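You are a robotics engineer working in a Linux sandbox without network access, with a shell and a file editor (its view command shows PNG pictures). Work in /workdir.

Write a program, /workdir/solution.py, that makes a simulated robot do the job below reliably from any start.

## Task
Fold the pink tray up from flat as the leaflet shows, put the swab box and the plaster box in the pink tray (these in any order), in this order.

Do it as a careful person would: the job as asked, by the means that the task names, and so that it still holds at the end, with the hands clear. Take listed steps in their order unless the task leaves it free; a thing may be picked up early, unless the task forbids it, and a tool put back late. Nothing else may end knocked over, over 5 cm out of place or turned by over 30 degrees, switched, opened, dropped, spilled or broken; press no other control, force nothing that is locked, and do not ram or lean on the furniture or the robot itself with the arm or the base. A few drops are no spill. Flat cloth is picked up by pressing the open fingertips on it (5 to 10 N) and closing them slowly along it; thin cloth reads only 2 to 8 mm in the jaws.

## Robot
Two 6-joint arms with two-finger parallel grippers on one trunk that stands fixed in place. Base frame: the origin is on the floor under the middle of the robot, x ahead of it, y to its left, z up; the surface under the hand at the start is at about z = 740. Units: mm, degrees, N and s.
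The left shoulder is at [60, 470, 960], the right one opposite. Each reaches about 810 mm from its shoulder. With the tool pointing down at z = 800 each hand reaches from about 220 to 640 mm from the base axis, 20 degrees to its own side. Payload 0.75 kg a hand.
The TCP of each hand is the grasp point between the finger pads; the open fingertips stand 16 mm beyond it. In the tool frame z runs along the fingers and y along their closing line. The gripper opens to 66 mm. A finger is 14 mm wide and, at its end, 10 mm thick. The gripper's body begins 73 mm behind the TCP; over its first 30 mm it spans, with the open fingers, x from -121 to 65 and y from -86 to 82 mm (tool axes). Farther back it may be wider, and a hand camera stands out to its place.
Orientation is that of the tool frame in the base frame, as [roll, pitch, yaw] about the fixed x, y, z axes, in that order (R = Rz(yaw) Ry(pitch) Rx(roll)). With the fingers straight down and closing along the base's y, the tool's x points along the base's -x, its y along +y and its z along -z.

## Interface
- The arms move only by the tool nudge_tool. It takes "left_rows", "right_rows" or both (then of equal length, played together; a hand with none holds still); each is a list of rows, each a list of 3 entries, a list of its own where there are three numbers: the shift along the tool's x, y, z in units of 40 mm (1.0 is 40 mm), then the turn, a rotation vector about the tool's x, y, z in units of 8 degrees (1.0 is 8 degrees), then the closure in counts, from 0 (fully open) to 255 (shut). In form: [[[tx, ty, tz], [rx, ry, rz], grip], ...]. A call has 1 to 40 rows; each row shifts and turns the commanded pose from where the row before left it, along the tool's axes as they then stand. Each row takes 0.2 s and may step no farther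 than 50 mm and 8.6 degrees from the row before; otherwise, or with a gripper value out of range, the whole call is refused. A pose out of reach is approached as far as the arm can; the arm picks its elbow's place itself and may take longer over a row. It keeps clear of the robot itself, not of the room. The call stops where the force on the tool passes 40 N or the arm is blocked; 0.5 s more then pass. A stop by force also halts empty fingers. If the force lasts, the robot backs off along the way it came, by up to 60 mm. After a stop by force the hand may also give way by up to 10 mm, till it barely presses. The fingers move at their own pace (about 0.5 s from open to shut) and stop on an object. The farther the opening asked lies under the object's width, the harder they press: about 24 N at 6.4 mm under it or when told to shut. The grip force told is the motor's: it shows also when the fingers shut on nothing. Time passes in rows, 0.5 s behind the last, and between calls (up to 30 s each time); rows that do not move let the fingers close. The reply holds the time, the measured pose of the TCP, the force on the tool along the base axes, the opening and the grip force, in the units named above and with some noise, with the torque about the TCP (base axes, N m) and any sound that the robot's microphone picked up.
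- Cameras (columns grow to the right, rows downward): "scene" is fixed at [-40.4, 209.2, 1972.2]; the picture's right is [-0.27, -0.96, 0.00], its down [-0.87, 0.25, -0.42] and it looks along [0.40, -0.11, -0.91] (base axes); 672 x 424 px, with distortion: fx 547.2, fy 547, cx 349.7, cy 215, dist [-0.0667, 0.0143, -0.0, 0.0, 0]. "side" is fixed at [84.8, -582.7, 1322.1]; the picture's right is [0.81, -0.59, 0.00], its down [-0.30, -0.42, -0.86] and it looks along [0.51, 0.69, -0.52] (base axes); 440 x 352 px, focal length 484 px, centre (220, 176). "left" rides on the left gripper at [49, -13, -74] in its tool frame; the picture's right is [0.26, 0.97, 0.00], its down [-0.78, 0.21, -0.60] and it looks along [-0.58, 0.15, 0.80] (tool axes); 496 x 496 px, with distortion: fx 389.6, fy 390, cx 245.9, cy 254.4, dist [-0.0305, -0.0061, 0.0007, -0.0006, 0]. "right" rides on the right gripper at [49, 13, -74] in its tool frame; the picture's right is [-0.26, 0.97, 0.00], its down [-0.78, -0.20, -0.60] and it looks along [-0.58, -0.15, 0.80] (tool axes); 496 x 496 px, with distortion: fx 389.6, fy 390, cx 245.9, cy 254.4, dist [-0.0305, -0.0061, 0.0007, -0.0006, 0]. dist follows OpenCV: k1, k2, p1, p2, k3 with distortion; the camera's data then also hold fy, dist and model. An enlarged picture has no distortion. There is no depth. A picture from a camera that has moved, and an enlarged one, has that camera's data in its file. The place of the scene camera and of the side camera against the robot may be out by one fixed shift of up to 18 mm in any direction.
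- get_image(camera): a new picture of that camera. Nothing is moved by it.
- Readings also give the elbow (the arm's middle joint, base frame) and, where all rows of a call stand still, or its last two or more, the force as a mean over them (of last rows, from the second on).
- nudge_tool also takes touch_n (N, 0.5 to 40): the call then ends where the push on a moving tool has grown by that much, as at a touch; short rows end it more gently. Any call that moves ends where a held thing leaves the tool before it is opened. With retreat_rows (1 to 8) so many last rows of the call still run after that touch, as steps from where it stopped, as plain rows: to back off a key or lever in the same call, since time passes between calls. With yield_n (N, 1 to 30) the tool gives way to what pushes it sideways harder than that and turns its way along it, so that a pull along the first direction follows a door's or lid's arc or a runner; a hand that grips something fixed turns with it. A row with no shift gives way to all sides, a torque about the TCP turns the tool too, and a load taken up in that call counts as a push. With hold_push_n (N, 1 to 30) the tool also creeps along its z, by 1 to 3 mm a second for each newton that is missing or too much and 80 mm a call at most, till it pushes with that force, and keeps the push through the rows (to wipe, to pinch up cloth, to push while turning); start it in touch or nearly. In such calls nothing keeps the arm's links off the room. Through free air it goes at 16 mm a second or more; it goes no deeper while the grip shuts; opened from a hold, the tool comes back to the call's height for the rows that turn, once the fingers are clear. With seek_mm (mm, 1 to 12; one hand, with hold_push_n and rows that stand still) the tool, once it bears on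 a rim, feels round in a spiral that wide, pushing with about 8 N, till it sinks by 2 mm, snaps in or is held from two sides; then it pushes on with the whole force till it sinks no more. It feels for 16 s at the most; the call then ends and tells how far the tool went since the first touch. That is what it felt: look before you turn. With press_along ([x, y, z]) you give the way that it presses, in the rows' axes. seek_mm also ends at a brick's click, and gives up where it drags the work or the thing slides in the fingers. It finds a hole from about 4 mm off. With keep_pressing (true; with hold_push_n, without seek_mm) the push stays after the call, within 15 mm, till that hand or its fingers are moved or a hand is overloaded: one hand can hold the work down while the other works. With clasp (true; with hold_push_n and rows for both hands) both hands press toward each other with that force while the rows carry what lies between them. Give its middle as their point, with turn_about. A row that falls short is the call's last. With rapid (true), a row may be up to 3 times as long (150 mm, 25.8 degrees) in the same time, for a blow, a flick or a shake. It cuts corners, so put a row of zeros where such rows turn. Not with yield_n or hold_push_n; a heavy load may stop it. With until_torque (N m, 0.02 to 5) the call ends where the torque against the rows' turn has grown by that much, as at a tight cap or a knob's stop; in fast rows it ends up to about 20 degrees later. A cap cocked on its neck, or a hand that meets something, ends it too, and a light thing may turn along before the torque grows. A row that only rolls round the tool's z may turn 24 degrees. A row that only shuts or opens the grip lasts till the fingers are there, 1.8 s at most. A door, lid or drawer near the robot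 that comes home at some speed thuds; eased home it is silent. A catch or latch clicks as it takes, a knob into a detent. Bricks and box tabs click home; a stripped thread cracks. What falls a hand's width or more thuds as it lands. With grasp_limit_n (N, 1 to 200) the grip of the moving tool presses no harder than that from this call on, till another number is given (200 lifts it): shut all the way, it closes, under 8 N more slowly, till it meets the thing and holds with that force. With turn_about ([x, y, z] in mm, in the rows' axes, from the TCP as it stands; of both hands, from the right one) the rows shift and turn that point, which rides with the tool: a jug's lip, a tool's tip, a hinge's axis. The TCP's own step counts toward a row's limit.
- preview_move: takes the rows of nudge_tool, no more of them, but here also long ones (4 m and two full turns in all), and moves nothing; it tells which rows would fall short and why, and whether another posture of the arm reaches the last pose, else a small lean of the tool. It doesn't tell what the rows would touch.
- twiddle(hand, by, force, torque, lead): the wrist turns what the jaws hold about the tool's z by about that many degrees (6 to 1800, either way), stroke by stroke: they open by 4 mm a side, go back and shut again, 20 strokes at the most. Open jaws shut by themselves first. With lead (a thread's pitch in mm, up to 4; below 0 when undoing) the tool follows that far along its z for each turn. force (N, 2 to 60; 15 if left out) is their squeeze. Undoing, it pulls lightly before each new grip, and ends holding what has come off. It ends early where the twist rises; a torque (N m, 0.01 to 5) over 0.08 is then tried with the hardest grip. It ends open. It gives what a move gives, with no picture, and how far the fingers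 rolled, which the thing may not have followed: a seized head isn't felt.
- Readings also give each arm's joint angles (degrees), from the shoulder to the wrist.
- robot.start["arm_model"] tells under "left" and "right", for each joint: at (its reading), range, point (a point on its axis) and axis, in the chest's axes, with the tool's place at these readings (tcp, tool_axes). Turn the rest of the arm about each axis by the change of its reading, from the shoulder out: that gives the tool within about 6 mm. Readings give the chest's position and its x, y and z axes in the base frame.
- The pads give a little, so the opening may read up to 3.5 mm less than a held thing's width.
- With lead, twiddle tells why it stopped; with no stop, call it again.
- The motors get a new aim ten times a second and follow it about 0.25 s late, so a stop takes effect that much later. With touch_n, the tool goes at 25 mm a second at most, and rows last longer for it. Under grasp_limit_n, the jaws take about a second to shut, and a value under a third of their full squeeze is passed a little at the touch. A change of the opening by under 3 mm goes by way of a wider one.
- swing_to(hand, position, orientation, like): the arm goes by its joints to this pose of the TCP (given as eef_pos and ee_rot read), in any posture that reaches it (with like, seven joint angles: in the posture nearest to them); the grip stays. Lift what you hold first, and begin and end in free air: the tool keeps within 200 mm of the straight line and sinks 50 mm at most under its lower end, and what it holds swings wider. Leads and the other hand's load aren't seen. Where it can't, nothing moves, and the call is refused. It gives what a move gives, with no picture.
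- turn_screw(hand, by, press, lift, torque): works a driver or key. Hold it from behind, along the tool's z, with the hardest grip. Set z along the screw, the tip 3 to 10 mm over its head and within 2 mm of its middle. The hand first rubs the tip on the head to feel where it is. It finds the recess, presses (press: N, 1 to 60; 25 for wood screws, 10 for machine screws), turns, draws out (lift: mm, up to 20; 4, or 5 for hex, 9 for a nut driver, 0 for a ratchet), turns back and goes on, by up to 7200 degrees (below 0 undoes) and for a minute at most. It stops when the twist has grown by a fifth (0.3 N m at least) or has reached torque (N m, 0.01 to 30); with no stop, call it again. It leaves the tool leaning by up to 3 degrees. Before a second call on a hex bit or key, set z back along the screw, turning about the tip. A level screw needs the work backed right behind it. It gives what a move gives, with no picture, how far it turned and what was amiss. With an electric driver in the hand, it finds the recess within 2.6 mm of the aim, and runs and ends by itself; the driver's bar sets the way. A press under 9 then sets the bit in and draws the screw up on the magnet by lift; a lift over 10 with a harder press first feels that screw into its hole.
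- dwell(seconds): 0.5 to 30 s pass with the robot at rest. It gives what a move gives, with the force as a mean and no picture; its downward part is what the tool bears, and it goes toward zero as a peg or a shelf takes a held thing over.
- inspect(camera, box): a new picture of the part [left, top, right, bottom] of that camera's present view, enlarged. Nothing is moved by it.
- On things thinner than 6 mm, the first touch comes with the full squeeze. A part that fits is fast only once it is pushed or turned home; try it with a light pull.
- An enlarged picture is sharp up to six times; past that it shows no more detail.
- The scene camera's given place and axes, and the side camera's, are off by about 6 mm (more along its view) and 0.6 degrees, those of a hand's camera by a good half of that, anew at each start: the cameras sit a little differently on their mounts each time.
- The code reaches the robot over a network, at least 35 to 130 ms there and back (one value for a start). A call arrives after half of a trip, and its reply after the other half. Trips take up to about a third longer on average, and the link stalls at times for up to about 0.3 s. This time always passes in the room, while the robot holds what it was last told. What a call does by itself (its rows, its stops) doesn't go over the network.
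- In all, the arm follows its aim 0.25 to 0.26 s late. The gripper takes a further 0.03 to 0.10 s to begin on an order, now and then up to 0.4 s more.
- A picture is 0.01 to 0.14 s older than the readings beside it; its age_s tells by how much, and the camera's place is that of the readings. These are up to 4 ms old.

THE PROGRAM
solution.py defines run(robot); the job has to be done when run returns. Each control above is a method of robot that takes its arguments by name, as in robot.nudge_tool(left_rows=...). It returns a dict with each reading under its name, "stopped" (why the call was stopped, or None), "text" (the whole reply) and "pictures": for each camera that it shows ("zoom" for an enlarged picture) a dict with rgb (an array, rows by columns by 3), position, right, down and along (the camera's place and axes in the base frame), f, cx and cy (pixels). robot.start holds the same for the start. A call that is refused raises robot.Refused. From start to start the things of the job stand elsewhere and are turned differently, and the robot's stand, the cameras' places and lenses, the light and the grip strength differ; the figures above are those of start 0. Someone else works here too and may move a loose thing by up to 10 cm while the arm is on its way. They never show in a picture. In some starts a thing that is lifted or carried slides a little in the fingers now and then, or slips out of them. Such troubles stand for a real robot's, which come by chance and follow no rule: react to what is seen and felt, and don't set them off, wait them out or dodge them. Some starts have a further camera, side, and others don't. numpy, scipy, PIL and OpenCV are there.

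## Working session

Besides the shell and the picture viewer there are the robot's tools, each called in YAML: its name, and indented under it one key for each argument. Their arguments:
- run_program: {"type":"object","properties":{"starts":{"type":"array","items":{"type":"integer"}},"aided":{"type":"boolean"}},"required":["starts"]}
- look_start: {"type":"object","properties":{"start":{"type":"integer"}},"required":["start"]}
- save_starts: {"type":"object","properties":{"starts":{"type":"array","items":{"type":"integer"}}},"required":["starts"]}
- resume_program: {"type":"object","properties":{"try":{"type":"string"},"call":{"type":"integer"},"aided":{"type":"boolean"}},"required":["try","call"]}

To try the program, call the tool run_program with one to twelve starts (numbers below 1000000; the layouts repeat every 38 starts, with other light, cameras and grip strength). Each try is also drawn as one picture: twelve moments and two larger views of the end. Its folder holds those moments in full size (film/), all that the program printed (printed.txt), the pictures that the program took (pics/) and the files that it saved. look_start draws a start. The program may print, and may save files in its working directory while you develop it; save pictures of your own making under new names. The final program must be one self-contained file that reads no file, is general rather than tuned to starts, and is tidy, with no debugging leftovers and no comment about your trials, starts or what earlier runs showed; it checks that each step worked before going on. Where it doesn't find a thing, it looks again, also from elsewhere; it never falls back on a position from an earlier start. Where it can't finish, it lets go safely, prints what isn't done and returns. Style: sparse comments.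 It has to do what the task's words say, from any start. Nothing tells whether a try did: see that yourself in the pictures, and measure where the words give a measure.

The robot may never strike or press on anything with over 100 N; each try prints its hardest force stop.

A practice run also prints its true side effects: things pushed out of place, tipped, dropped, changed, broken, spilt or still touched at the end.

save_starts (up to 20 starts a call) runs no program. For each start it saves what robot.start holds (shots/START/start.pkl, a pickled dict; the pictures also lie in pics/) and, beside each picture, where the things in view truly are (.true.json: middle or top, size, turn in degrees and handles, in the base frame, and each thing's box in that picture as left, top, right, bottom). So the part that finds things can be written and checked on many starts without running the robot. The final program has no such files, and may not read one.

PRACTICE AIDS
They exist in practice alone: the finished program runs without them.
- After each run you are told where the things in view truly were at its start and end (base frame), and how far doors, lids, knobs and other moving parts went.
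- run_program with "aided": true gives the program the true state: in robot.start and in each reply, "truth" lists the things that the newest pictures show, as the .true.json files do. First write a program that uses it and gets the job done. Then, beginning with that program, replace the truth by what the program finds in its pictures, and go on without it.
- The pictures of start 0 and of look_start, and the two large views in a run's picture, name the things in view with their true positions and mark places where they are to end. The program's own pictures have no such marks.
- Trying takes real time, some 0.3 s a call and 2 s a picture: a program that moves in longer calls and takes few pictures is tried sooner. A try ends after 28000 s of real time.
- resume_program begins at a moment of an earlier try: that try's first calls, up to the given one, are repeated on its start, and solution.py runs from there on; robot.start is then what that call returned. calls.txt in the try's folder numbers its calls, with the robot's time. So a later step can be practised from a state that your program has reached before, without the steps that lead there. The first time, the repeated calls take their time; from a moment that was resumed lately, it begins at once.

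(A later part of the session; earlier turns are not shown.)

run_program:
  starts: [362,70,39,90,374,375,376,377,385,389,391,402]
  aided: true

```text
start 362: the program ran to its end; ended at 986 s after 355 calls; force stops 0; side effects: none; picture: runs/069_start362/film.png
truly, at the start (base frame, mm): pink tray middle [408.0, 102.0, 741.0], turned -80.0 degrees; swab box middle [543.0, 122.0, 759.0], turned 175.0 degrees; pink tray inside top [412.0, 102.0, 742.0], turned -80.0 degrees; plaster box middle [526.0, -83.0, 759.0], turned 62.0 degrees; pink tray right front ear middle [346.0, -26.0, 741.0], turned to -0.0 degrees (shut 90.0, open 0.0); pink tray right inner wall middle [436.0, -62.0, 741.0], turned to -0.0 degrees (shut 90.0, open 0.0); pink tray right wall top middle [432.0, -37.0, 741.0], turned to -0.0 degrees (shut 90.0, open 0.0); pink tray right outer wall middle [427.0, -11.0, 741.0], turned to -0.0 degrees (shut 90.0, open 0.0); pink tray front wall middle [324.0, 87.0, 741.0], turned to -0.0 degrees (shut 90.0, open 0.0); pink tray right back ear middle [509.0, 3.0, 741.0], turned to 0.0 degrees (shut 90.0, open 0.0); black travel pack middle [427.0, -320.0, 776.0], turned 94.0 degrees; pink tray left front ear middle [306.0, 201.0, 741.0], turned to -0.0 degrees (shut 90.0, open 0.0); pink tray left outer wall middle [388.0, 214.0, 741.0], turned to 0.0 degrees (shut 90.0, open 0.0); pink tray left wall top middle [384.0, 240.0, 741.0], turned to -0.0 degrees (shut 90.0, open 0.0); pink tray left inner wall middle [379.0, 265.0, 741.0], turned to -0.0 degrees (shut 90.0, open 0.0); pink tray back wall middle [491.0, 116.0, 741.0], turned to -0.0 degrees (shut 90.0, open 0.0)
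truly, at the end (base frame, mm): pink tray middle [396.0, 85.0, 741.0], turned -89.0 degrees; swab box middle [392.0, 111.0, 760.0], turned -88.0 degrees; pink tray inside top [400.0, 85.0, 742.0], turned -89.0 degrees; plaster box middle [393.0, 39.0, 760.0], turned 90.0 degrees; yellow lane ticket middle [287.0, -402.0, 766.0], turned -90.0 degrees; figure two tile middle [286.0, 453.0, 776.0], turned -90.0 degrees; black lane ticket middle [287.0, -477.0, 766.0], turned -90.0 degrees; figure seven tile middle [286.0, 520.0, 776.0], turned -90.0 degrees; yellow travel pack middle [422.0, -435.0, 776.0], turned -85.0 degrees; sale burst middle [479.0, 425.0, 812.0], turned -90.0 degrees; black travel pack middle [427.0, -320.0, 776.0], turned 94.0 degrees; pink tray left wall top middle [394.0, 174.0, 788.0], turned to 88.3 degrees (shut 90.0, open 0.0); blue travel pack middle [527.0, -435.0, 776.0], turned -94.0 degrees; pink tray left front ear middle [359.0, 174.0, 764.0], turned to 89.5 degrees (shut 90.0, open 0.0); pink tray left outer wall middle [394.0, 176.0, 765.0], turned to 89.4 degrees (shut 90.0, open 0.0); figure rail middle [392.0, 620.0, 759.0], turned -88.0 degrees
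truly, parts that move: pink tray right front ear turns from 90 (shut) to 0 (open) degrees: -0 at the start, -75 to 164.7 on the way, 89.5 at the end; pink tray right inner wall turns from 90 (shut) to 0 (open) degrees: -0 at the start, -0.4 to 108.6 on the way, 90.8 at the end; pink tray right wall top turns from 90 (shut) to 0 (open) degrees: -0 at the start, -0.1 to 102 on the way, 89.6 at the end; pink tray right outer wall turns from 90 (shut) to 0 (open) degrees: -0 at the start, -0 to 90.1 on the way, 89.4 at the end; pink tray front wall turns from 90 (shut) to 0 (open) degrees: -0 at the start, -0 to 163.4 on the way, 87.6 at the end; pink tray right back ear turns from 90 (shut) to 0 (open) degrees: 0 at the start, -73 to 167.7 on the way, 89.5 at the end; pink tray left front ear turns from 90 (shut) to 0 (open) degrees: -0 at the start, -75 to 170 on the way, 89.5 at the end; pink tray left outer wall turns from 90 (shut) to 0 (open) degrees: 0 at the start, 0 to 90.6 on the way, 89.4 at the end

start 70: the program ran to its end; ended at 916 s after 342 calls; force stops 0; side effects: none; picture: runs/069_start70/film.png
truly, at the start (base frame, mm): pink tray middle [401.0, 155.0, 741.0], turned -117.0 degrees; swab box middle [551.0, 65.0, 758.0], turned 0.0 degrees; pink tray inside top [404.0, 153.0, 742.0], turned -117.0 degrees; plaster box middle [506.0, -156.0, 758.0], turned 109.0 degrees; pink tray front wall middle [325.0, 193.0, 741.0], turned to 0.0 degrees (shut 90.0, open 0.0); pink tray left front ear middle [378.0, 295.0, 741.0], turned to 0.0 degrees (shut 90.0, open 0.0); pink tray left outer wall middle [452.0, 257.0, 741.0], turned to 0.0 degrees (shut 90.0, open 0.0); pink tray left wall top middle [463.0, 280.0, 741.0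], turned to 0.0 degrees (shut 90.0, open 0.0); pink tray back wall middle [476.0, 117.0, 741.0], turned to -0.0 degrees (shut 90.0, open 0.0); pink tray right front ear middle [275.0, 89.0, 741.0], turned to 0.0 degrees (shut 90.0, open 0.0); pink tray left inner wall middle [475.0, 303.0, 741.0], turned to 0.0 degrees (shut 90.0, open 0.0); pink tray right outer wall middle [349.0, 53.0, 741.0], turned to 0.0 degrees (shut 90.0, open 0.0); pink tray left back ear middle [526.0, 221.0, 741.0], turned to 0.0 degrees (shut 90.0, open 0.0); sale burst middle [479.0, 425.0, 812.0], turned -90.0 degrees; pink tray right wall top middle [338.0, 29.0, 741.0], turned to 0.0 degrees (shut 90.0, open 0.0); pink tray right inner wall middle [326.0, 7.0, 741.0], turned to 0.0 degrees (shut 90.0, open 0.0)
truly, at the end (base frame, mm): pink tray middle [403.0, 64.0, 741.0], turned -92.0 degrees; swab box middle [407.0, 101.0, 760.0], turned 88.0 degrees; pink tray inside top [407.0, 64.0, 742.0], turned -92.0 degrees; plaster box middle [405.0, 27.0, 760.0], turned -91.0 degrees; figure two tile middle [286.0, 453.0, 776.0], turned -90.0 degrees; yellow lane ticket middle [287.0, -402.0, 766.0], turned -90.0 degrees; black lane ticket middle [287.0, -477.0, 766.0], turned -90.0 degrees; figure seven tile middle [286.0, 520.0, 776.0], turned -90.0 degrees; yellow travel pack middle [422.0, -435.0, 776.0], turned -85.0 degrees; sale burst middle [479.0, 425.0, 812.0], turned -90.0 degrees; black travel pack middle [427.0, -320.0, 776.0], turned 94.0 degrees; figure zero tile middle [286.0, 587.0, 776.0], turned -90.0 degrees; blue travel pack middle [527.0, -435.0, 776.0], turned -94.0 degrees; figure rail middle [392.0, 620.0, 759.0], turned -88.0 degrees; white travel pack middle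 [532.0, -320.0, 776.0], turned -87.0 degrees; pink tray left front ear middle [370.0, 154.0, 764.0], turned to 89.5 degrees (shut 90.0, open 0.0)
truly, parts that move: pink tray front wall turns from 90 (shut) to 0 (open) degrees: 0 at the start, 0 to 162.7 on the way, 86.9 at the end; pink tray left front ear turns from 90 (shut) to 0 (open) degrees: 0 at the start, -73.6 to 171.2 on the way, 89.5 at the end; pink tray left outer wall turns from 90 (shut) to 0 (open) degrees: 0 at the start, 0 to 90.6 on the way, 89.4 at the end; pink tray left wall top turns from 90 (shut) to 0 (open) degrees: 0 at the start, 0 to 103.8 on the way, 87.9 at the end; pink tray back wall turns from 90 (shut) to 0 (open) degrees: -0 at the start, -0 to 162.5 on the way, 88.3 at the end; pink tray right front ear turns from 90 (shut) to 0 (open) degrees: 0 at the start, -73.6 to 162.3 on the way, 89.5 at the end; pink tray left inner wall turns from 90 (shut) to 0 (open) degrees: 0 at the start, -1.3 to 107.7 on the way, 91.9 at the end; pink tray right outer wall turns from 90 (shut) to 0 (open) degrees: 0 at the start, 0 to 90.4 on the way, 89.4 at the end

start 39: the program ran to its end; ended at 990 s after 358 calls; force stops 0; side effects: none; picture: runs/069_start39/film.png
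truly, at the start (base frame, mm): pink tray middle [359.0, 70.0, 741.0], turned -70.0 degrees; swab box middle [532.0, 4.0, 758.0], turned -9.0 degrees; pink tray inside top [363.0, 71.0, 742.0], turned -70.0 degrees; plaster box middle [559.0, -166.0, 758.0], turned 4.0 degrees; pink tray right front ear middle [321.0, -67.0, 741.0], turned to 0.0 degrees (shut 90.0, open 0.0); pink tray right inner wall middle [416.0, -86.0, 741.0], turned to 0.0 degrees (shut 90.0, open 0.0); pink tray right wall top middle [407.0, -62.0, 741.0], turned to 0.0 degrees (shut 90.0, open 0.0); pink tray right outer wall middle [399.0, -38.0, 741.0], turned to 0.0 degrees (shut 90.0, open 0.0); pink tray front wall middle [280.0, 41.0, 741.0], turned to 0.0 degrees (shut 90.0, open 0.0); pink tray right back ear middle [477.0, -10.0, 741.0], turned to 0.0 degrees (shut 90.0, open 0.0); pink tray left front ear middle [242.0, 149.0, 741.0], turned to 0.0 degrees (shut 90.0, open 0.0); pink tray left outer wall middle [320.0, 177.0, 741.0], turned to 0.0 degrees (shut 90.0, open 0.0); pink tray left wall top middle [312.0, 202.0, 741.0], turned to 0.0 degrees (shut 90.0, open 0.0); pink tray left inner wall middle [303.0, 225.0, 741.0], turned to 0.0 degrees (shut 90.0, open 0.0); pink tray left back ear middle [398.0, 206.0, 741.0], turned to 0.0 degrees (shut 90.0, open 0.0); pink tray back wall middle [439.0, 99.0, 741.0], turned to -0.0 degrees (shut 90.0, open 0.0)
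truly, at the end (base frame, mm): pink tray middle [405.0, 29.0, 741.0], turned -91.0 degrees; swab box middle [408.0, -11.0, 760.0], turned -89.0 degrees; pink tray inside top [409.0, 29.0, 742.0], turned -91.0 degrees; plaster box middle [405.0, 65.0, 760.0], turned 90.0 degrees; figure seven tile middle [287.0, 419.0, 776.0], turned -90.0 degrees; figure two tile middle [287.0, 352.0, 776.0], turned -90.0 degrees; figure zero tile middle [287.0, 487.0, 776.0], turned -90.0 degrees; yellow lane ticket middle [287.0, -502.0, 766.0], turned -90.0 degrees; black travel pack middle [427.0, -420.0, 776.0], turned 94.0 degrees; figure rail middle [392.0, 520.0, 759.0], turned -88.0 degrees; sale burst middle [480.0, 325.0, 812.0], turned -90.0 degrees; black lane ticket middle [287.0, -577.0, 766.0], turned -90.0 degrees; yellow travel pack middle [422.0, -535.0, 776.0], turned -85.0 degrees; white travel pack middle [532.0, -420.0, 776.0], turned -87.0 degrees; sign foot middle [507.0, 520.0, 754.0], turned -90.0 degrees; blue travel pack middle [527.0, -535.0, 776.0], turned -94.0 degrees
truly, parts that move: pink tray right front ear turns from 90 (shut) to 0 (open) degrees: 0 at the start, -75.1 to 166.8 on the way, 89.5 at the end; pink tray right inner wall turns from 90 (shut) to 0 (open) degrees: 0 at the start, -0.1 to 107.5 on the way, 92 at the end; pink tray right wall top turns from 90 (shut) to 0 (open) degrees: 0 at the start, 0 to 102 on the way, 88.4 at the end; pink tray right outer wall turns from 90 (shut) to 0 (open) degrees: 0 at the start, -0.1 to 90.5 on the way, 89.4 at the end; pink tray front wall turns from 90 (shut) to 0 (open) degrees: 0 at the start, 0 to 163.4 on the way, 88.1 at the end; pink tray right back ear turns from 90 (shut) to 0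 (open) degrees: 0 at the start, -62.1 to 170.7 on the way, 89.5 at the end; pink tray left front ear turns from 90 (shut) to 0 (open) degrees: 0 at the start, -75.1 to 168.4 on the way, 89.5 at the end; pink tray left outer wall turns from 90 (shut) to 0 (open) degrees: 0 at the start, 0 to 90.6 on the way, 89.4 at the end

start 90: the program ran to its end; ended at 1029 s after 376 calls; force stops 1, the hardest at 40 N; side effects: none; picture: runs/069_start90/film.png
truly, at the start (base frame, mm): pink tray middle [383.0, 65.0, 741.0], turned -102.0 degrees; swab box middle [555.0, -41.0, 758.0], turned -81.0 degrees; pink tray inside top [387.0, 64.0, 742.0], turned -102.0 degrees; plaster box middle [546.0, -174.0, 758.0], turned 124.0 degrees; pink tray front wall middle [301.0, 83.0, 741.0], turned to 0.0 degrees (shut 90.0, open 0.0); pink tray left front ear middle [327.0, 195.0, 741.0], turned to 0.0 degrees (shut 90.0, open 0.0); pink tray left outer wall middle [408.0, 177.0, 741.0], turned to 0.0 degrees (shut 90.0, open 0.0); pink tray left wall top middle [413.0, 202.0, 741.0], turned to 0.0 degrees (shut 90.0, open 0.0); pink tray left inner wall middle [419.0, 227.0, 741.0], turned to 0.0 degrees (shut 90.0, open 0.0); sale burst middle [480.0, 325.0, 812.0], turned -90.0 degrees; pink tray right inner wall middle [348.0, -97.0, 741.0], turned to 0.0 degrees (shut 90.0, open 0.0); pink tray left back ear middle [489.0, 160.0, 741.0], turned to 0.0 degrees (shut 90.0, open 0.0); pink tray back wall middle [466.0, 47.0, 741.0], turned to -0.0 degrees (shut 90.0, open 0.0); pink tray right wall top middle [353.0, -72.0, 741.0], turned to 0.0 degrees (shut 90.0, open 0.0); pink tray right front ear middle [277.0, -29.0, 741.0], turned to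 0.0 degrees (shut 90.0, open 0.0); pink tray right outer wall middle [359.0, -47.0, 741.0], turned to 0.0 degrees (shut 90.0, open 0.0)
truly, at the end (base frame, mm): pink tray middle [402.0, 33.0, 741.0], turned -95.0 degrees; swab box middle [408.0, 68.0, 760.0], turned -97.0 degrees; pink tray inside top [406.0, 33.0, 742.0], turned -95.0 degrees; plaster box middle [398.0, -6.0, 760.0], turned 84.0 degrees; figure seven tile middle [287.0, 419.0, 776.0], turned -90.0 degrees; figure two tile middle [287.0, 352.0, 776.0], turned -90.0 degrees; figure zero tile middle [287.0, 487.0, 776.0], turned -90.0 degrees; yellow lane ticket middle [287.0, -502.0, 766.0], turned -90.0 degrees; black travel pack middle [427.0, -420.0, 776.0], turned 94.0 degrees; sale burst middle [484.0, 325.0, 812.0], turned -90.0 degrees; figure rail middle [392.0, 520.0, 759.0], turned -88.0 degrees; black lane ticket middle [287.0, -577.0, 766.0], turned -90.0 degrees; yellow travel pack middle [422.0, -535.0, 776.0], turned -85.0 degrees; white travel pack middle [532.0, -420.0, 776.0], turned -87.0 degrees; sign foot middle [507.0, 520.0, 754.0], turned -90.0 degrees; blue travel pack middle [527.0, -535.0, 776.0], turned -94.0 degrees
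truly, parts that move: pink tray front wall turns from 90 (shut) to 0 (open) degrees: 0 at the start, 0 to 163.6 on the way, 88.2 at the end; pink tray left front ear turns from 90 (shut) to 0 (open) degrees: 0 at the start, -75.7 to 168.7 on the way, 89.5 at the end; pink tray left outer wall turns from 90 (shut) to 0 (open) degrees: 0 at the start, 0 to 90.6 on the way, 89.4 at the end; pink tray left wall top turns from 90 (shut) to 0 (open) degrees: 0 at the start, -0.1 to 104.5 on the way, 88.6 at the end; pink tray left inner wall turns from 90 (shut) to 0 (open) degrees: 0 at the start, -1.3 to 108.2 on the way, 90.9 at the end; pink tray right inner wall turns from 90 (shut) to 0 (open) degrees: 0 at the start, -0.7 to 108.2 on the way, 91.4 at the end; pink tray left back ear turns from 90 (shut) to 0 (open) degrees: 0 at the start, -72.9 to 171.1 on the way, 89.5 at the end; pink tray back wall turns from 90 (shut) to 0 (open) degrees: -0 at the start, -0 to 162.3 on the way, 88 at the end

start 374: the program ran to its end; ended at 941 s after 347 calls; force stops 0; side effects: none; picture: runs/069_start374/film.png
truly, at the start (base frame, mm): pink tray middle [401.0, 155.0, 741.0], turned -117.0 degrees; swab box middle [551.0, 65.0, 758.0], turned 0.0 degrees; pink tray inside top [404.0, 153.0, 742.0], turned -117.0 degrees; plaster box middle [506.0, -156.0, 758.0], turned 109.0 degrees; sale burst middle [479.0, 425.0, 812.0], turned -90.0 degrees; pink tray left wall top middle [463.0, 280.0, 741.0], turned to 0.0 degrees (shut 90.0, open 0.0); pink tray left outer wall middle [452.0, 257.0, 741.0], turned to 0.0 degrees (shut 90.0, open 0.0); pink tray left inner wall middle [475.0, 303.0, 741.0], turned to 0.0 degrees (shut 90.0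, open 0.0); pink tray left front ear middle [378.0, 295.0, 741.0], turned to 0.0 degrees (shut 90.0, open 0.0); pink tray left back ear middle [526.0, 221.0, 741.0], turned to 0.0 degrees (shut 90.0, open 0.0); pink tray right inner wall middle [326.0, 7.0, 741.0], turned to 0.0 degrees (shut 90.0, open 0.0); pink tray right wall top middle [338.0, 29.0, 741.0], turned to 0.0 degrees (shut 90.0, open 0.0); pink tray right back ear middle [423.0, 15.0, 741.0], turned to 0.0 degrees (shut 90.0, open 0.0); pink tray right outer wall middle [349.0, 53.0, 741.0], turned to 0.0 degrees (shut 90.0, open 0.0); pink tray front wall middle [325.0, 193.0, 741.0], turned to 0.0 degrees (shut 90.0, open 0.0); pink tray back wall middle [476.0, 117.0, 741.0], turned to -0.0 degrees (shut 90.0, open 0.0)
truly, at the end (base frame, mm): pink tray middle [399.0, 54.0, 741.0], turned -93.0 degrees; swab box middle [402.0, 92.0, 760.0], turned 84.0 degrees; pink tray inside top [402.0, 54.0, 742.0], turned -93.0 degrees; plaster box middle [398.0, 17.0, 760.0], turned 89.0 degrees; figure two tile middle [286.0, 453.0, 776.0], turned -90.0 degrees; yellow lane ticket middle [287.0, -402.0, 766.0], turned -90.0 degrees; figure seven tile middle [286.0, 520.0, 776.0], turned -90.0 degrees; black lane ticket middle [287.0, -477.0, 766.0], turned -90.0 degrees; yellow travel pack middle [422.0, -435.0, 776.0], turned -85.0 degrees; black travel pack middle [427.0, -320.0, 776.0], turned 94.0 degrees; sale burst middle [479.0, 425.0, 812.0], turned -90.0 degrees; blue travel pack middle [527.0, -435.0, 776.0], turned -94.0 degrees; figure rail middle [392.0, 620.0, 759.0], turned -88.0 degrees; white travel pack middle [532.0, -320.0, 776.0], turned -87.0 degrees; pink tray left front ear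 middle [368.0, 145.0, 764.0], turned to 89.5 degrees (shut 90.0, open 0.0); pink tray left wall top middle [403.0, 143.0, 788.0], turned to 88.9 degrees (shut 90.0, open 0.0)
truly, parts that move: pink tray left wall top turns from 90 (shut) to 0 (open) degrees: 0 at the start, 0 to 103.8 on the way, 88.9 at the end; pink tray left outer wall turns from 90 (shut) to 0 (open) degrees: 0 at the start, 0 to 90.6 on the way, 89.4 at the end; pink tray left inner wall turns from 90 (shut) to 0 (open) degrees: 0 at the start, -0.1 to 108 on the way, 90.7 at the end; pink tray left front ear turns from 90 (shut) to 0 (open) degrees: 0 at the start, -74.5 to 172 on the way, 89.5 at the end; pink tray left back ear turns from 90 (shut) to 0 (open) degrees: 0 at the start, -72.1 to 170.2 on the way, 89.5 at the end; pink tray right inner wall turns from 90 (shut) to 0 (open) degrees: 0 at the start, -0.4 to 109 on the way, 91.5 at the end; pink tray right wall top turns from 90 (shut) to 0 (open) degrees: 0 at the start, 0 to 103.7 on the way, 88.9 at the end; pink tray right back ear turns from 90 (shut) to 0 (open) degrees: 0 at the start, -72.1 to 168.2 on the way, 89.5 at the end

start 375: the program ran to its end; ended at 987 s after 359 calls; force stops 0; side effects: none; picture: runs/069_start375/film.png
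truly, at the start (base frame, mm): pink tray middle [403.0, 104.0, 741.0], turned -97.0 degrees; swab box middle [553.0, 305.0, 758.0], turned -5.0 degrees; pink tray inside top [407.0, 103.0, 742.0], turned -97.0 degrees; plaster box middle [484.0, -65.0, 759.0], turned -176.0 degrees; pink tray right wall top middle [385.0, -35.0, 741.0], turned to 0.0 degrees (shut 90.0, open 0.0); pink tray right inner wall middle [382.0, -60.0, 741.0], turned to 0.0 degrees (shut 90.0, open 0.0); pink tray right outer wall middle [389.0, -10.0, 741.0], turned to 0.0 degrees (shut 90.0, open 0.0); pink tray right front ear middle [306.0, 1.0, 741.0], turned to 0.0 degrees (shut 90.0, open 0.0); pink tray left inner wall middle [425.0, 268.0, 741.0], turned to -0.0 degrees (shut 90.0, open 0.0); pink tray left front ear middle [336.0, 229.0, 741.0], turned to 0.0 degrees (shut 90.0, open 0.0); pink tray left wall top middle [421.0, 243.0, 741.0], turned to -0.0 degrees (shut 90.0, open 0.0); pink tray left outer wall middle [418.0, 218.0, 741.0], turned to 0.0 degrees (shut 90.0, open 0.0); pink tray right back ear middle [471.0, -21.0, 741.0], turned to -0.0 degrees (shut 90.0, open 0.0); black travel pack middle [427.0, -220.0, 776.0], turned 94.0 degrees; sale burst middle [480.0, 525.0, 812.0], turned -90.0 degrees; pink tray front wall middle [319.0, 115.0, 741.0], turned to -0.0 degrees (shut 90.0, open 0.0)
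truly, at the end (base frame, mm): pink tray middle [407.0, 85.0, 741.0], turned -93.0 degrees; swab box middle [411.0, 130.0, 760.0], turned -97.0 degrees; pink tray inside top [411.0, 85.0, 742.0], turned -93.0 degrees; plaster box middle [405.0, 57.0, 760.0], turned -92.0 degrees; black lane ticket middle [287.0, -378.0, 766.0], turned -90.0 degrees; yellow lane ticket middle [287.0, -302.0, 766.0], turned -90.0 degrees; figure two tile middle [287.0, 552.0, 776.0], turned -90.0 degrees; yellow travel pack middle [422.0, -335.0, 776.0], turned -85.0 degrees; sale burst middle [480.0, 525.0, 812.0], turned -90.0 degrees; black travel pack middle [427.0, -220.0, 776.0], turned 94.0 degrees; pink tray left front ear middle [377.0, 175.0, 764.0], turned to 89.5 degrees (shut 90.0, open 0.0); pink tray left wall top middle [411.0, 174.0, 788.0], turned to 87.9 degrees (shut 90.0, open 0.0); blue travel pack middle [527.0, -335.0, 776.0], turned -94.0 degrees; pink tray left outer wall middle [412.0, 176.0, 765.0], turned to 89.4 degrees (shut 90.0, open 0.0); pink tray left inner wall middle [411.0, 171.0, 765.0], turned to 91.4 degrees (shut 90.0, open 0.0); pink tray left back ear middle [447.0, 171.0, 764.0], turned to 89.5 degrees (shut 90.0, open 0.0)
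truly, parts that move: pink tray right wall top turns from 90 (shut) to 0 (open) degrees: 0 at the start, 0 to 104.1 on the way, 88.4 at the end; pink tray right inner wall turns from 90 (shut) to 0 (open) degrees: 0 at the start, -1.5 to 106.3 on the way, 92 at the end; pink tray right outer wall turns from 90 (shut) to 0 (open) degrees: 0 at the start, 0 to 90.5 on the way, 89.4 at the end; pink tray right front ear turns from 90 (shut) to 0 (open) degrees: 0 at the start, -76 to 165.4 on the way, 89.5 at the end; pink tray left inner wall turns from 90 (shut) to 0 (open) degrees: -0 at the start, -1.4 to 107.7 on the way, 91.4 at the end; pink tray left front ear turns from 90 (shut) to 0 (open) degrees: 0 at the start, -76 to 166 on the way, 89.5 at the end; pink tray left wall top turns from 90 (shut) to 0 (open) degrees: -0 at the start, -0 to 104.6 on the way, 87.9 at the end; pink tray left outer wall turns from 90 (shut) to 0 (open) degrees: 0 at the start, -0.1 to 90.6 on the way, 89.4 at the end

start 376: the program ran to its end; ended at 955 s after 340 calls; force stops 0; side effects: none; picture: runs/069_start376/film.png
truly, at the start (base frame, mm): pink tray middle [354.0, -38.0, 741.0], turned 72.0 degrees; swab box middle [515.0, 249.0, 758.0], turned 131.0 degrees; pink tray inside top [350.0, -36.0, 742.0], turned 72.0 degrees; plaster box middle [562.0, 6.0, 758.0], turned 167.0 degrees; pink tray left front ear middle [398.0, -173.0, 741.0], turned to 0.0 degrees (shut 90.0, open 0.0); pink tray left outer wall middle [319.0, -147.0, 741.0], turned to 0.0 degrees (shut 90.0, open 0.0); pink tray left wall top middle [311.0, -171.0, 741.0], turned to 0.0 degrees (shut 90.0, open 0.0); pink tray front wall middle [434.0, -63.0, 741.0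], turned to 0.0 degrees (shut 90.0, open 0.0); pink tray left inner wall middle [303.0, -195.0, 741.0], turned to 0.0 degrees (shut 90.0, open 0.0); black travel pack middle [427.0, -320.0, 776.0], turned 94.0 degrees; pink tray left back ear middle [239.0, -122.0, 741.0], turned to 0.0 degrees (shut 90.0, open 0.0); pink tray back wall middle [273.0, -12.0, 741.0], turned to -0.0 degrees (shut 90.0, open 0.0); white travel pack middle [532.0, -320.0, 776.0], turned -87.0 degrees; pink tray right front ear middle [468.0, 47.0, 741.0], turned to 0.0 degrees (shut 90.0, open 0.0); pink tray right outer wall middle [389.0, 71.0, 741.0], turned to 0.0 degrees (shut 90.0, open 0.0); pink tray right wall top middle [397.0, 96.0, 741.0], turned to 0.0 degrees (shut 90.0, open 0.0)
truly, at the end (base frame, mm): pink tray middle [397.0, 31.0, 741.0], turned 90.0 degrees; swab box middle [397.0, 72.0, 760.0], turned -90.0 degrees; pink tray inside top [393.0, 31.0, 742.0], turned 90.0 degrees; plaster box middle [397.0, 0.0, 760.0], turned 89.0 degrees; figure two tile middle [287.0, 452.0, 776.0], turned -90.0 degrees; yellow lane ticket middle [287.0, -402.0, 766.0], turned -90.0 degrees; figure seven tile middle [287.0, 519.0, 776.0], turned -90.0 degrees; black lane ticket middle [287.0, -478.0, 766.0], turned -90.0 degrees; yellow travel pack middle [422.0, -435.0, 776.0], turned -85.0 degrees; sale burst middle [480.0, 425.0, 812.0], turned -90.0 degrees; black travel pack middle [427.0, -320.0, 776.0], turned 94.0 degrees; figure zero tile middle [287.0, 587.0, 776.0], turned -90.0 degrees; blue travel pack middle [527.0, -435.0, 776.0], turned -94.0 degrees; figure rail middle [392.0, 620.0, 759.0], turned -88.0 degrees; white travel pack middle [532.0, -320.0, 776.0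], turned -87.0 degrees; pink tray right wall top middle [398.0, 120.0, 788.0], turned to 87.9 degrees (shut 90.0, open 0.0)
truly, parts that move: pink tray left front ear turns from 90 (shut) to 0 (open) degrees: 0 at the start, -73 to 170.5 on the way, 89.5 at the end; pink tray left outer wall turns from 90 (shut) to 0 (open) degrees: 0 at the start, 0 to 90.5 on the way, 89.4 at the end; pink tray left wall top turns from 90 (shut) to 0 (open) degrees: 0 at the start, 0 to 103.6 on the way, 88.6 at the end; pink tray front wall turns from 90 (shut) to 0 (open) degrees: 0 at the start, 0 to 162.4 on the way, 87.7 at the end; pink tray left inner wall turns from 90 (shut) to 0 (open) degrees: 0 at the start, -1.6 to 107.7 on the way, 91.8 at the end; pink tray left back ear turns from 90 (shut) to 0 (open) degrees: 0 at the start, -75.1 to 166.7 on the way, 89.5 at the end; pink tray back wall turns from 90 (shut) to 0 (open) degrees: -0 at the start, -0 to 163.3 on the way, 88 at the end; pink tray right front ear turns from 90 (shut) to 0 (open) degrees: 0 at the start, -73 to 169.5 on the way, 89.5 at the end

start 377: the program ran to its end; ended at 888 s after 322 calls; force stops 0; side effects: none; picture: runs/069_start377/film.png
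truly, at the start (base frame, mm): pink tray middle [347.0, 49.0, 741.0], turned -86.0 degrees; swab box middle [551.0, 192.0, 758.0], turned -23.0 degrees; pink tray inside top [351.0, 49.0, 742.0], turned -86.0 degrees; plaster box middle [548.0, -106.0, 758.0], turned -126.0 degrees; sale burst middle [480.0, 425.0, 812.0], turned -90.0 degrees; pink tray left back ear middle [423.0, 169.0, 741.0], turned to 0.0 degrees (shut 90.0, open 0.0); pink tray left inner wall middle [337.0, 214.0, 741.0], turned to 0.0 degrees (shut 90.0, open 0.0); pink tray left wall top middle [339.0, 189.0, 741.0], turned to 0.0 degrees (shut 90.0, open 0.0); pink tray left outer wall middle [340.0, 163.0, 741.0], turned to 0.0 degrees (shut 90.0, open 0.0); figure two tile middle [287.0, 452.0, 776.0], turned -90.0 degrees; black lane ticket middle [287.0, -478.0, 766.0], turned -90.0 degrees; pink tray left front ear middle [257.0, 158.0, 741.0], turned to 0.0 degrees (shut 90.0, open 0.0); pink tray back wall middle [432.0, 54.0, 741.0], turned to -0.0 degrees (shut 90.0, open 0.0); yellow travel pack middle [422.0, -435.0, 776.0], turned -85.0 degrees; figure seven tile middle [287.0, 519.0, 776.0], turned -90.0 degrees; shelf tray leaflet middle [728.0, 101.0, 873.0], turned -92.0 degrees
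truly, at the end (base frame, mm): pink tray middle [403.0, 44.0, 741.0], turned -92.0 degrees; swab box middle [408.0, 82.0, 760.0], turned -93.0 degrees; pink tray inside top [407.0, 44.0, 742.0], turned -92.0 degrees; plaster box middle [398.0, 9.0, 760.0], turned -92.0 degrees; figure two tile middle [287.0, 452.0, 776.0], turned -90.0 degrees; yellow lane ticket middle [287.0, -402.0, 766.0], turned -90.0 degrees; black lane ticket middle [287.0, -478.0, 766.0], turned -90.0 degrees; figure seven tile middle [287.0, 519.0, 776.0], turned -90.0 degrees; yellow travel pack middle [422.0, -435.0, 776.0], turned -85.0 degrees; sale burst middle [480.0, 425.0, 812.0], turned -90.0 degrees; black travel pack middle [427.0, -320.0, 776.0], turned 94.0 degrees; figure zero tile middle [287.0, 587.0, 776.0], turned -90.0 degrees; blue travel pack middle [527.0, -435.0, 776.0], turned -94.0 degrees; figure rail middle [392.0, 620.0, 759.0], turned -88.0 degrees; white travel pack middle [532.0, -320.0, 776.0], turned -87.0 degrees; pink tray left front ear middle [371.0, 134.0, 764.0], turned to 89.5 degrees (shut 90.0, open 0.0)
truly, parts that move: pink tray left back ear turns from 90 (shut) to 0 (open) degrees: 0 at the start, -70.9 to 168.9 on the way, 89.5 at the end; pink tray left inner wall turns from 90 (shut) to 0 (open) degrees: 0 at the start, -1 to 107.8 on the way, 91.5 at the end; pink tray left wall top turns from 90 (shut) to 0 (open) degrees: 0 at the start, 0 to 104.6 on the way, 88.2 at the end; pink tray left outer wall turns from 90 (shut) to 0 (open) degrees: 0 at the start, -0.1 to 90.6 on the way, 89.4 at the end; pink tray left front ear turns from 90 (shut) to 0 (open) degrees: 0 at the start, -74.9 to 168.9 on the way, 89.5 at the end; pink tray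 back wall turns from 90 (shut) to 0 (open) degrees: -0 at the start, -0 to 162 on the way, 87.1 at the end; pink tray front wall turns from 90 (shut) to 0 (open) degrees: 0 at the start, 0 to 163.2 on the way, 87.8 at the end; pink tray right outer wall turns from 90 (shut) to 0 (open) degrees: 0 at the start, 0 to 90.5 on the way, 89.4 at the end

start 385: the program ran to its end; ended at 930 s after 328 calls; force stops 0; side effects: none; picture: runs/069_start385/film.png
truly, at the start (base frame, mm): pink tray middle [388.0, -109.0, 741.0], turned -85.0 degrees; swab box middle [585.0, 66.0, 758.0], turned -7.0 degrees; pink tray inside top [392.0, -109.0, 742.0], turned -85.0 degrees; plaster box middle [600.0, -97.0, 758.0], turned 158.0 degrees; pink tray right wall top middle [401.0, -249.0, 741.0], turned to 0.0 degrees (shut 90.0, open 0.0); pink tray right outer wall middle [398.0, -223.0, 741.0], turned to 0.0 degrees (shut 90.0, open 0.0); pink tray right inner wall middle [403.0, -274.0, 741.0], turned to 0.0 degrees (shut 90.0, open 0.0); pink tray right front ear middle [316.0, -231.0, 741.0], turned to 0.0 degrees (shut 90.0, open 0.0); pink tray right back ear middle [481.0, -216.0, 741.0], turned to 0.0 degrees (shut 90.0, open 0.0); figure zero tile middle [337.0, 437.0, 776.0], turned -90.0 degrees; pink tray front wall middle [304.0, -117.0, 741.0], turned to 0.0 degrees (shut 90.0, open 0.0); figure rail middle [442.0, 470.0, 759.0], turned -88.0 degrees; pink tray back wall middle [472.0, -102.0, 741.0], turned to -0.0 degrees (shut 90.0, open 0.0); black travel pack middle [477.0, -470.0, 776.0], turned 94.0 degrees; figure seven tile middle [337.0, 369.0, 776.0], turned -90.0 degrees; sign foot middle [557.0, 470.0, 754.0],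 turned -90.0 degrees
truly, at the end (base frame, mm): pink tray middle [408.0, -59.0, 741.0], turned -89.0 degrees; swab box middle [407.0, -24.0, 760.0], turned 90.0 degrees; pink tray inside top [412.0, -59.0, 742.0], turned -89.0 degrees; plaster box middle [412.0, -99.0, 760.0], turned 92.0 degrees; figure zero tile middle [337.0, 437.0, 776.0], turned -90.0 degrees; figure seven tile middle [337.0, 369.0, 776.0], turned -90.0 degrees; figure two tile middle [337.0, 302.0, 776.0], turned -90.0 degrees; yellow lane ticket middle [337.0, -552.0, 766.0], turned -90.0 degrees; figure rail middle [442.0, 470.0, 759.0], turned -88.0 degrees; black travel pack middle [477.0, -470.0, 776.0], turned 94.0 degrees; sale burst middle [530.0, 275.0, 812.0], turned -90.0 degrees; black lane ticket middle [337.0, -628.0, 766.0], turned -90.0 degrees; pink tray right front ear middle [374.0, -148.0, 764.0], turned to 89.5 degrees (shut 90.0, open 0.0); pink tray right wall top middle [410.0, -148.0, 788.0], turned to 88.2 degrees (shut 90.0, open 0.0); yellow travel pack middle [472.0, -585.0, 776.0], turned -85.0 degrees; pink tray right outer wall middle [410.0, -150.0, 765.0], turned to 89.4 degrees (shut 90.0, open 0.0)
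truly, parts that move: pink tray right wall top turns from 90 (shut) to 0 (open) degrees: 0 at the start, 0 to 104.4 on the way, 88.2 at the end; pink tray right outer wall turns from 90 (shut) to 0 (open) degrees: 0 at the start, 0 to 90.6 on the way, 89.4 at the end; pink tray right inner wall turns from 90 (shut) to 0 (open) degrees: 0 at the start, -1.6 to 107.1 on the way, 91.5 at the end; pink tray right front ear turns from 90 (shut) to 0 (open) degrees: 0 at the start, -74.9 to 170.8 on the way, 89.5 at the end; pink tray right back ear turns from 90 (shut) to 0 (open) degrees: 0 at the start, -72.1 to 169.6 on the way, 89.5 at the end; pink tray front wall turns from 90 (shut) to 0 (open) degrees: 0 at the start, 0 to 163.2 on the way, 87.8 at the end; pink tray back wall turns from 90 (shut) to 0 (open) degrees: -0 at the start, -0 to 162.1 on the way, 87.5 at the end; pink tray left inner wall turns from 90 (shut) to 0 (open) degrees: 0 at the start, 0 to 107.6 on the way, 91.6 at the end

start 389: the program ran to its end; ended at 969 s after 347 calls; force stops 1, the hardest at 40 N; side effects: none; picture: runs/069_start389/film.png
truly, at the start (base frame, mm): pink tray middle [388.0, -63.0, 741.0], turned -84.0 degrees; swab box middle [555.0, 19.0, 758.0], turned -125.0 degrees; pink tray inside top [392.0, -63.0, 742.0], turned -84.0 degrees; plaster box middle [556.0, -103.0, 758.0], turned -127.0 degrees; sale burst middle [480.0, 225.0, 812.0], turned -90.0 degrees; pink tray left inner wall middle [370.0, 101.0, 741.0], turned to 0.0 degrees (shut 90.0, open 0.0); pink tray left wall top middle [373.0, 76.0, 741.0], turned to 0.0 degrees (shut 90.0, open 0.0); figure two tile middle [287.0, 252.0, 776.0], turned -90.0 degrees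; pink tray left outer wall middle [375.0, 51.0, 741.0], turned to 0.0 degrees (shut 90.0, open 0.0); pink tray left front ear middle [293.0, 42.0, 741.0], turned to 0.0 degrees (shut 90.0, open 0.0); pink tray left back ear middle [458.0, 60.0, 741.0], turned to 0.0 degrees (shut 90.0, open 0.0); pink tray right front ear middle [317.0, -187.0, 741.0], turned to 0.0 degrees (shut 90.0, open 0.0); pink tray right outer wall middle [400.0, -177.0, 741.0], turned to 0.0 degrees (shut 90.0, open 0.0); pink tray front wall middle [303.0, -72.0, 741.0], turned to 0.0 degrees (shut 90.0, open 0.0); pink tray right wall top middle [403.0, -203.0, 741.0], turned to 0.0 degrees (shut 90.0, open 0.0); pink tray right inner wall middle [405.0, -228.0, 741.0], turned to 0.0 degrees (shut 90.0, open 0.0)
truly, at the end (base frame, mm): pink tray middle [384.0, -79.0, 741.0], turned -91.0 degrees; swab box middle [389.0, -44.0, 760.0], turned -91.0 degrees; pink tray inside top [388.0, -79.0, 742.0], turned -91.0 degrees; plaster box middle [388.0, -115.0, 760.0], turned -90.0 degrees; figure two tile middle [287.0, 252.0, 776.0], turned -90.0 degrees; figure rail middle [392.0, 420.0, 759.0], turned -88.0 degrees; black travel pack middle [427.0, -520.0, 776.0], turned 94.0 degrees; pink tray right wall top middle [383.0, -167.0, 788.0], turned to 87.9 degrees (shut 90.0, open 0.0); pink tray right front ear middle [348.0, -167.0, 764.0], turned to 89.5 degrees (shut 90.0, open 0.0); sale burst middle [480.0, 225.0, 812.0], turned -90.0 degrees; pink tray right outer wall middle [383.0, -170.0, 765.0], turned to 89.4 degrees (shut 90.0, open 0.0); sign foot middle [507.0, 420.0, 754.0], turned -90.0 degrees; pink tray right inner wall middle [383.0, -165.0, 765.0], turned to 91.8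 degrees (shut 90.0, open 0.0); pink tray right back ear middle [418.0, -167.0, 764.0], turned to 89.5 degrees (shut 90.0, open 0.0); yellow travel pack middle [422.0, -635.0, 776.0], turned -85.0 degrees; white travel pack middle [532.0, -520.0, 776.0], turned -87.0 degrees
truly, parts that move: pink tray left inner wall turns from 90 (shut) to 0 (open) degrees: 0 at the start, 0 to 107.9 on the way, 91.6 at the end; pink tray left wall top turns from 90 (shut) to 0 (open) degrees: 0 at the start, 0 to 103.9 on the way, 88.6 at the end; pink tray left outer wall turns from 90 (shut) to 0 (open) degrees: 0 at the start, 0 to 90.5 on the way, 89.4 at the end; pink tray left front ear turns from 90 (shut) to 0 (open) degrees: 0 at the start, -75.4 to 165.6 on the way, 89.5 at the end; pink tray left back ear turns from 90 (shut) to 0 (open) degrees: 0 at the start, -72.8 to 172 on the way, 89.5 at the end; pink tray right front ear turns from 90 (shut) to 0 (open) degrees: 0 at the start, -75.4 to 169.5 on the way, 89.5 at the end; pink tray right outer wall turns from 90 (shut) to 0 (open) degrees: 0 at the start, -0.1 to 90.5 on the way, 89.4 at the end; pink tray front wall turns from 90 (shut) to 0 (open) degrees: 0 at the start, 0 to 163.4 on the way, 88 at the end

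start 391: the program ran to its end; ended at 1064 s after 383 calls; force stops 0; side effects: none; picture: runs/069_start391/film.png
truly, at the start (base frame, mm): pink tray middle [367.0, 128.0, 741.0], turned -88.0 degrees; swab box middle [558.0, 120.0, 758.0], turned -52.0 degrees; pink tray inside top [371.0, 128.0, 742.0], turned -88.0 degrees; plaster box middle [545.0, -33.0, 758.0], turned 4.0 degrees; pink tray left inner wall middle [362.0, 294.0, 741.0], turned to 0.0 degrees (shut 90.0, open 0.0); pink tray left wall top middle [362.0, 269.0, 741.0], turned to 0.0 degrees (shut 90.0, open 0.0); pink tray left outer wall middle [363.0, 243.0, 741.0], turned to 0.0 degrees (shut 90.0, open 0.0); pink tray left front ear middle [280.0, 241.0, 741.0], turned to 0.0 degrees (shut 90.0, open 0.0); pink tray left back ear middle [446.0, 246.0, 741.0], turned to 0.0 degrees (shut 90.0, open 0.0); pink tray right inner wall middle [372.0, -37.0, 741.0], turned to 0.0 degrees (shut 90.0, open 0.0); pink tray right wall top middle [371.0, -12.0, 741.0], turned to 0.0 degrees (shut 90.0, open 0.0); pink tray right outer wall middle [370.0, 14.0, 741.0], turned to 0.0 degrees (shut 90.0, open 0.0); pink tray right front ear middle [288.0, 11.0, 741.0], turned to 0.0 degrees (shut 90.0, open 0.0); pink tray right back ear middle [454.0, 16.0, 741.0], turned to 0.0 degrees (shut 90.0, open 0.0); pink tray front wall middle [282.0, 126.0, 741.0], turned to 0.0 degrees (shut 90.0, open 0.0); black travel pack middle [427.0, -220.0, 776.0], turned 94.0 degrees
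truly, at the end (base frame, mm): pink tray middle [416.0, 117.0, 741.0], turned -90.0 degrees; swab box middle [413.0, 156.0, 760.0], turned 89.0 degrees; pink tray inside top [420.0, 117.0, 742.0], turned -90.0 degrees; plaster box middle [414.0, 85.0, 760.0], turned 88.0 degrees; black lane ticket middle [287.0, -377.0, 766.0], turned -90.0 degrees; yellow lane ticket middle [287.0, -302.0, 766.0], turned -90.0 degrees; yellow travel pack middle [422.0, -335.0, 776.0], turned -85.0 degrees; figure two tile middle [286.0, 553.0, 776.0], turned -90.0 degrees; sale burst middle [479.0, 525.0, 812.0], turned -90.0 degrees; pink tray left front ear middle [381.0, 206.0, 764.0], turned to 89.5 degrees (shut 90.0, open 0.0); pink tray left wall top middle [417.0, 206.0, 788.0], turned to 87.6 degrees (shut 90.0, open 0.0); black travel pack middle [427.0, -220.0, 776.0], turned 94.0 degrees; pink tray left outer wall middle [417.0, 208.0, 765.0], turned to 89.4 degrees (shut 90.0, open 0.0); blue travel pack middle [527.0, -335.0, 776.0], turned -94.0 degrees; pink tray left inner wall middle [417.0, 203.0, 765.0], turned to 92.0 degrees (shut 90.0, open 0.0); pink tray left back ear middle [452.0, 205.0, 764.0], turned to 89.5 degrees (shut 90.0, open 0.0)
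truly, parts that move: pink tray left inner wall turns from 90 (shut) to 0 (open) degrees: 0 at the start, -1.3 to 107.3 on the way, 92 at the end; pink tray left wall top turns from 90 (shut) to 0 (open) degrees: 0 at the start, 0 to 103.3 on the way, 87.6 at the end; pink tray left outer wall turns from 90 (shut) to 0 (open) degrees: 0 at the start, 0 to 90.6 on the way, 89.4 at the end; pink tray left front ear turns from 90 (shut) to 0 (open) degrees: 0 at the start, -73.8 to 172 on the way, 89.5 at the end; pink tray left back ear turns from 90 (shut) to 0 (open) degrees: 0 at the start, -74.4 to 167.9 on the way, 89.5 at the end; pink tray right inner wall turns from 90 (shut) to 0 (open) degrees: 0 at the start, 0 to 107.5 on the way, 89.9 at the end; pink tray right wall top turns from 90 (shut) to 0 (open) degrees: 0 at the start, 0 to 104 on the way, 90.4 at the end; pink tray right outer wall turns from 90 (shut) to 0 (open) degrees: 0 at the start, 0 to 90.5 on the way, 89.4 at the end

start 402: the program ran to its end; ended at 953 s after 342 calls; force stops 0; side effects: none; picture: runs/069_start402/film.png
truly, at the start (base frame, mm): pink tray middle [457.0, 3.0, 741.0], turned -103.0 degrees; swab box middle [582.0, 194.0, 759.0], turned -26.0 degrees; pink tray inside top [461.0, 2.0, 742.0], turned -103.0 degrees; plaster box middle [567.0, -179.0, 758.0], turned -13.0 degrees; figure zero tile middle [337.0, 537.0, 776.0], turned -90.0 degrees; figure rail middle [442.0, 570.0, 759.0], turned -88.0 degrees; pink tray right front ear middle [351.0, -91.0, 741.0], turned to -0.0 degrees (shut 90.0, open 0.0); figure seven tile middle [337.0, 469.0, 776.0], turned -90.0 degrees; pink tray front wall middle [375.0, 21.0, 741.0],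 turned to -0.0 degrees (shut 90.0, open 0.0); pink tray right wall top middle [427.0, -134.0, 741.0], turned to -0.0 degrees (shut 90.0, open 0.0); pink tray right outer wall middle [432.0, -109.0, 741.0], turned to 0.0 degrees (shut 90.0, open 0.0); pink tray right inner wall middle [421.0, -159.0, 741.0], turned to -0.0 degrees (shut 90.0, open 0.0); sign foot middle [557.0, 570.0, 754.0], turned -90.0 degrees; figure two tile middle [337.0, 402.0, 776.0], turned -90.0 degrees; pink tray right back ear middle [513.0, -127.0, 741.0], turned to 0.0 degrees (shut 90.0, open 0.0); pink tray left front ear middle [401.0, 133.0, 741.0], turned to -0.0 degrees (shut 90.0, open 0.0)
truly, at the end (base frame, mm): pink tray middle [408.0, 44.0, 741.0], turned -95.0 degrees; swab box middle [415.0, 82.0, 760.0], turned 85.0 degrees; pink tray inside top [412.0, 44.0, 742.0], turned -95.0 degrees; plaster box middle [406.0, 5.0, 760.0], turned -94.0 degrees; figure two tile middle [337.0, 402.0, 776.0], turned -90.0 degrees; figure seven tile middle [337.0, 469.0, 776.0], turned -90.0 degrees; yellow lane ticket middle [337.0, -452.0, 766.0], turned -90.0 degrees; figure zero tile middle [337.0, 537.0, 776.0], turned -90.0 degrees; black lane ticket middle [337.0, -528.0, 766.0], turned -90.0 degrees; black travel pack middle [477.0, -370.0, 776.0], turned 94.0 degrees; yellow travel pack middle [472.0, -485.0, 776.0], turned -85.0 degrees; sale burst middle [530.0, 375.0, 812.0], turned -90.0 degrees; figure rail middle [442.0, 570.0, 759.0], turned -88.0 degrees; pink tray left front ear middle [380.0, 135.0, 764.0], turned to 89.5 degrees (shut 90.0, open 0.0); pink tray left wall top middle [415.0, 132.0, 788.0], turned to 87.6 degrees (shut 90.0, open 0.0); white travel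 pack middle [582.0, -370.0, 776.0], turned -87.0 degrees
truly, parts that move: pink tray right front ear turns from 90 (shut) to 0 (open) degrees: -0 at the start, -76 to 165.5 on the way, 89.5 at the end; pink tray front wall turns from 90 (shut) to 0 (open) degrees: -0 at the start, -0 to 163.6 on the way, 88.1 at the end; pink tray right wall top turns from 90 (shut) to 0 (open) degrees: -0 at the start, -0 to 103.8 on the way, 88.3 at the end; pink tray right outer wall turns from 90 (shut) to 0 (open) degrees: 0 at the start, -0.1 to 90.5 on the way, 89.4 at the end; pink tray right inner wall turns from 90 (shut) to 0 (open) degrees: -0 at the start, -1.4 to 108 on the way, 92.1 at the end; pink tray right back ear turns from 90 (shut) to 0 (open) degrees: 0 at the start, -73 to 169 on the way, 89.5 at the end; pink tray left front ear turns from 90 (shut) to 0 (open) degrees: -0 at the start, -76 to 170.6 on the way, 89.5 at the end; pink tray left inner wall turns from 90 (shut) to 0 (open) degrees: -0 at the start, -1.4 to 108.6 on the way, 92.1 at the end
```

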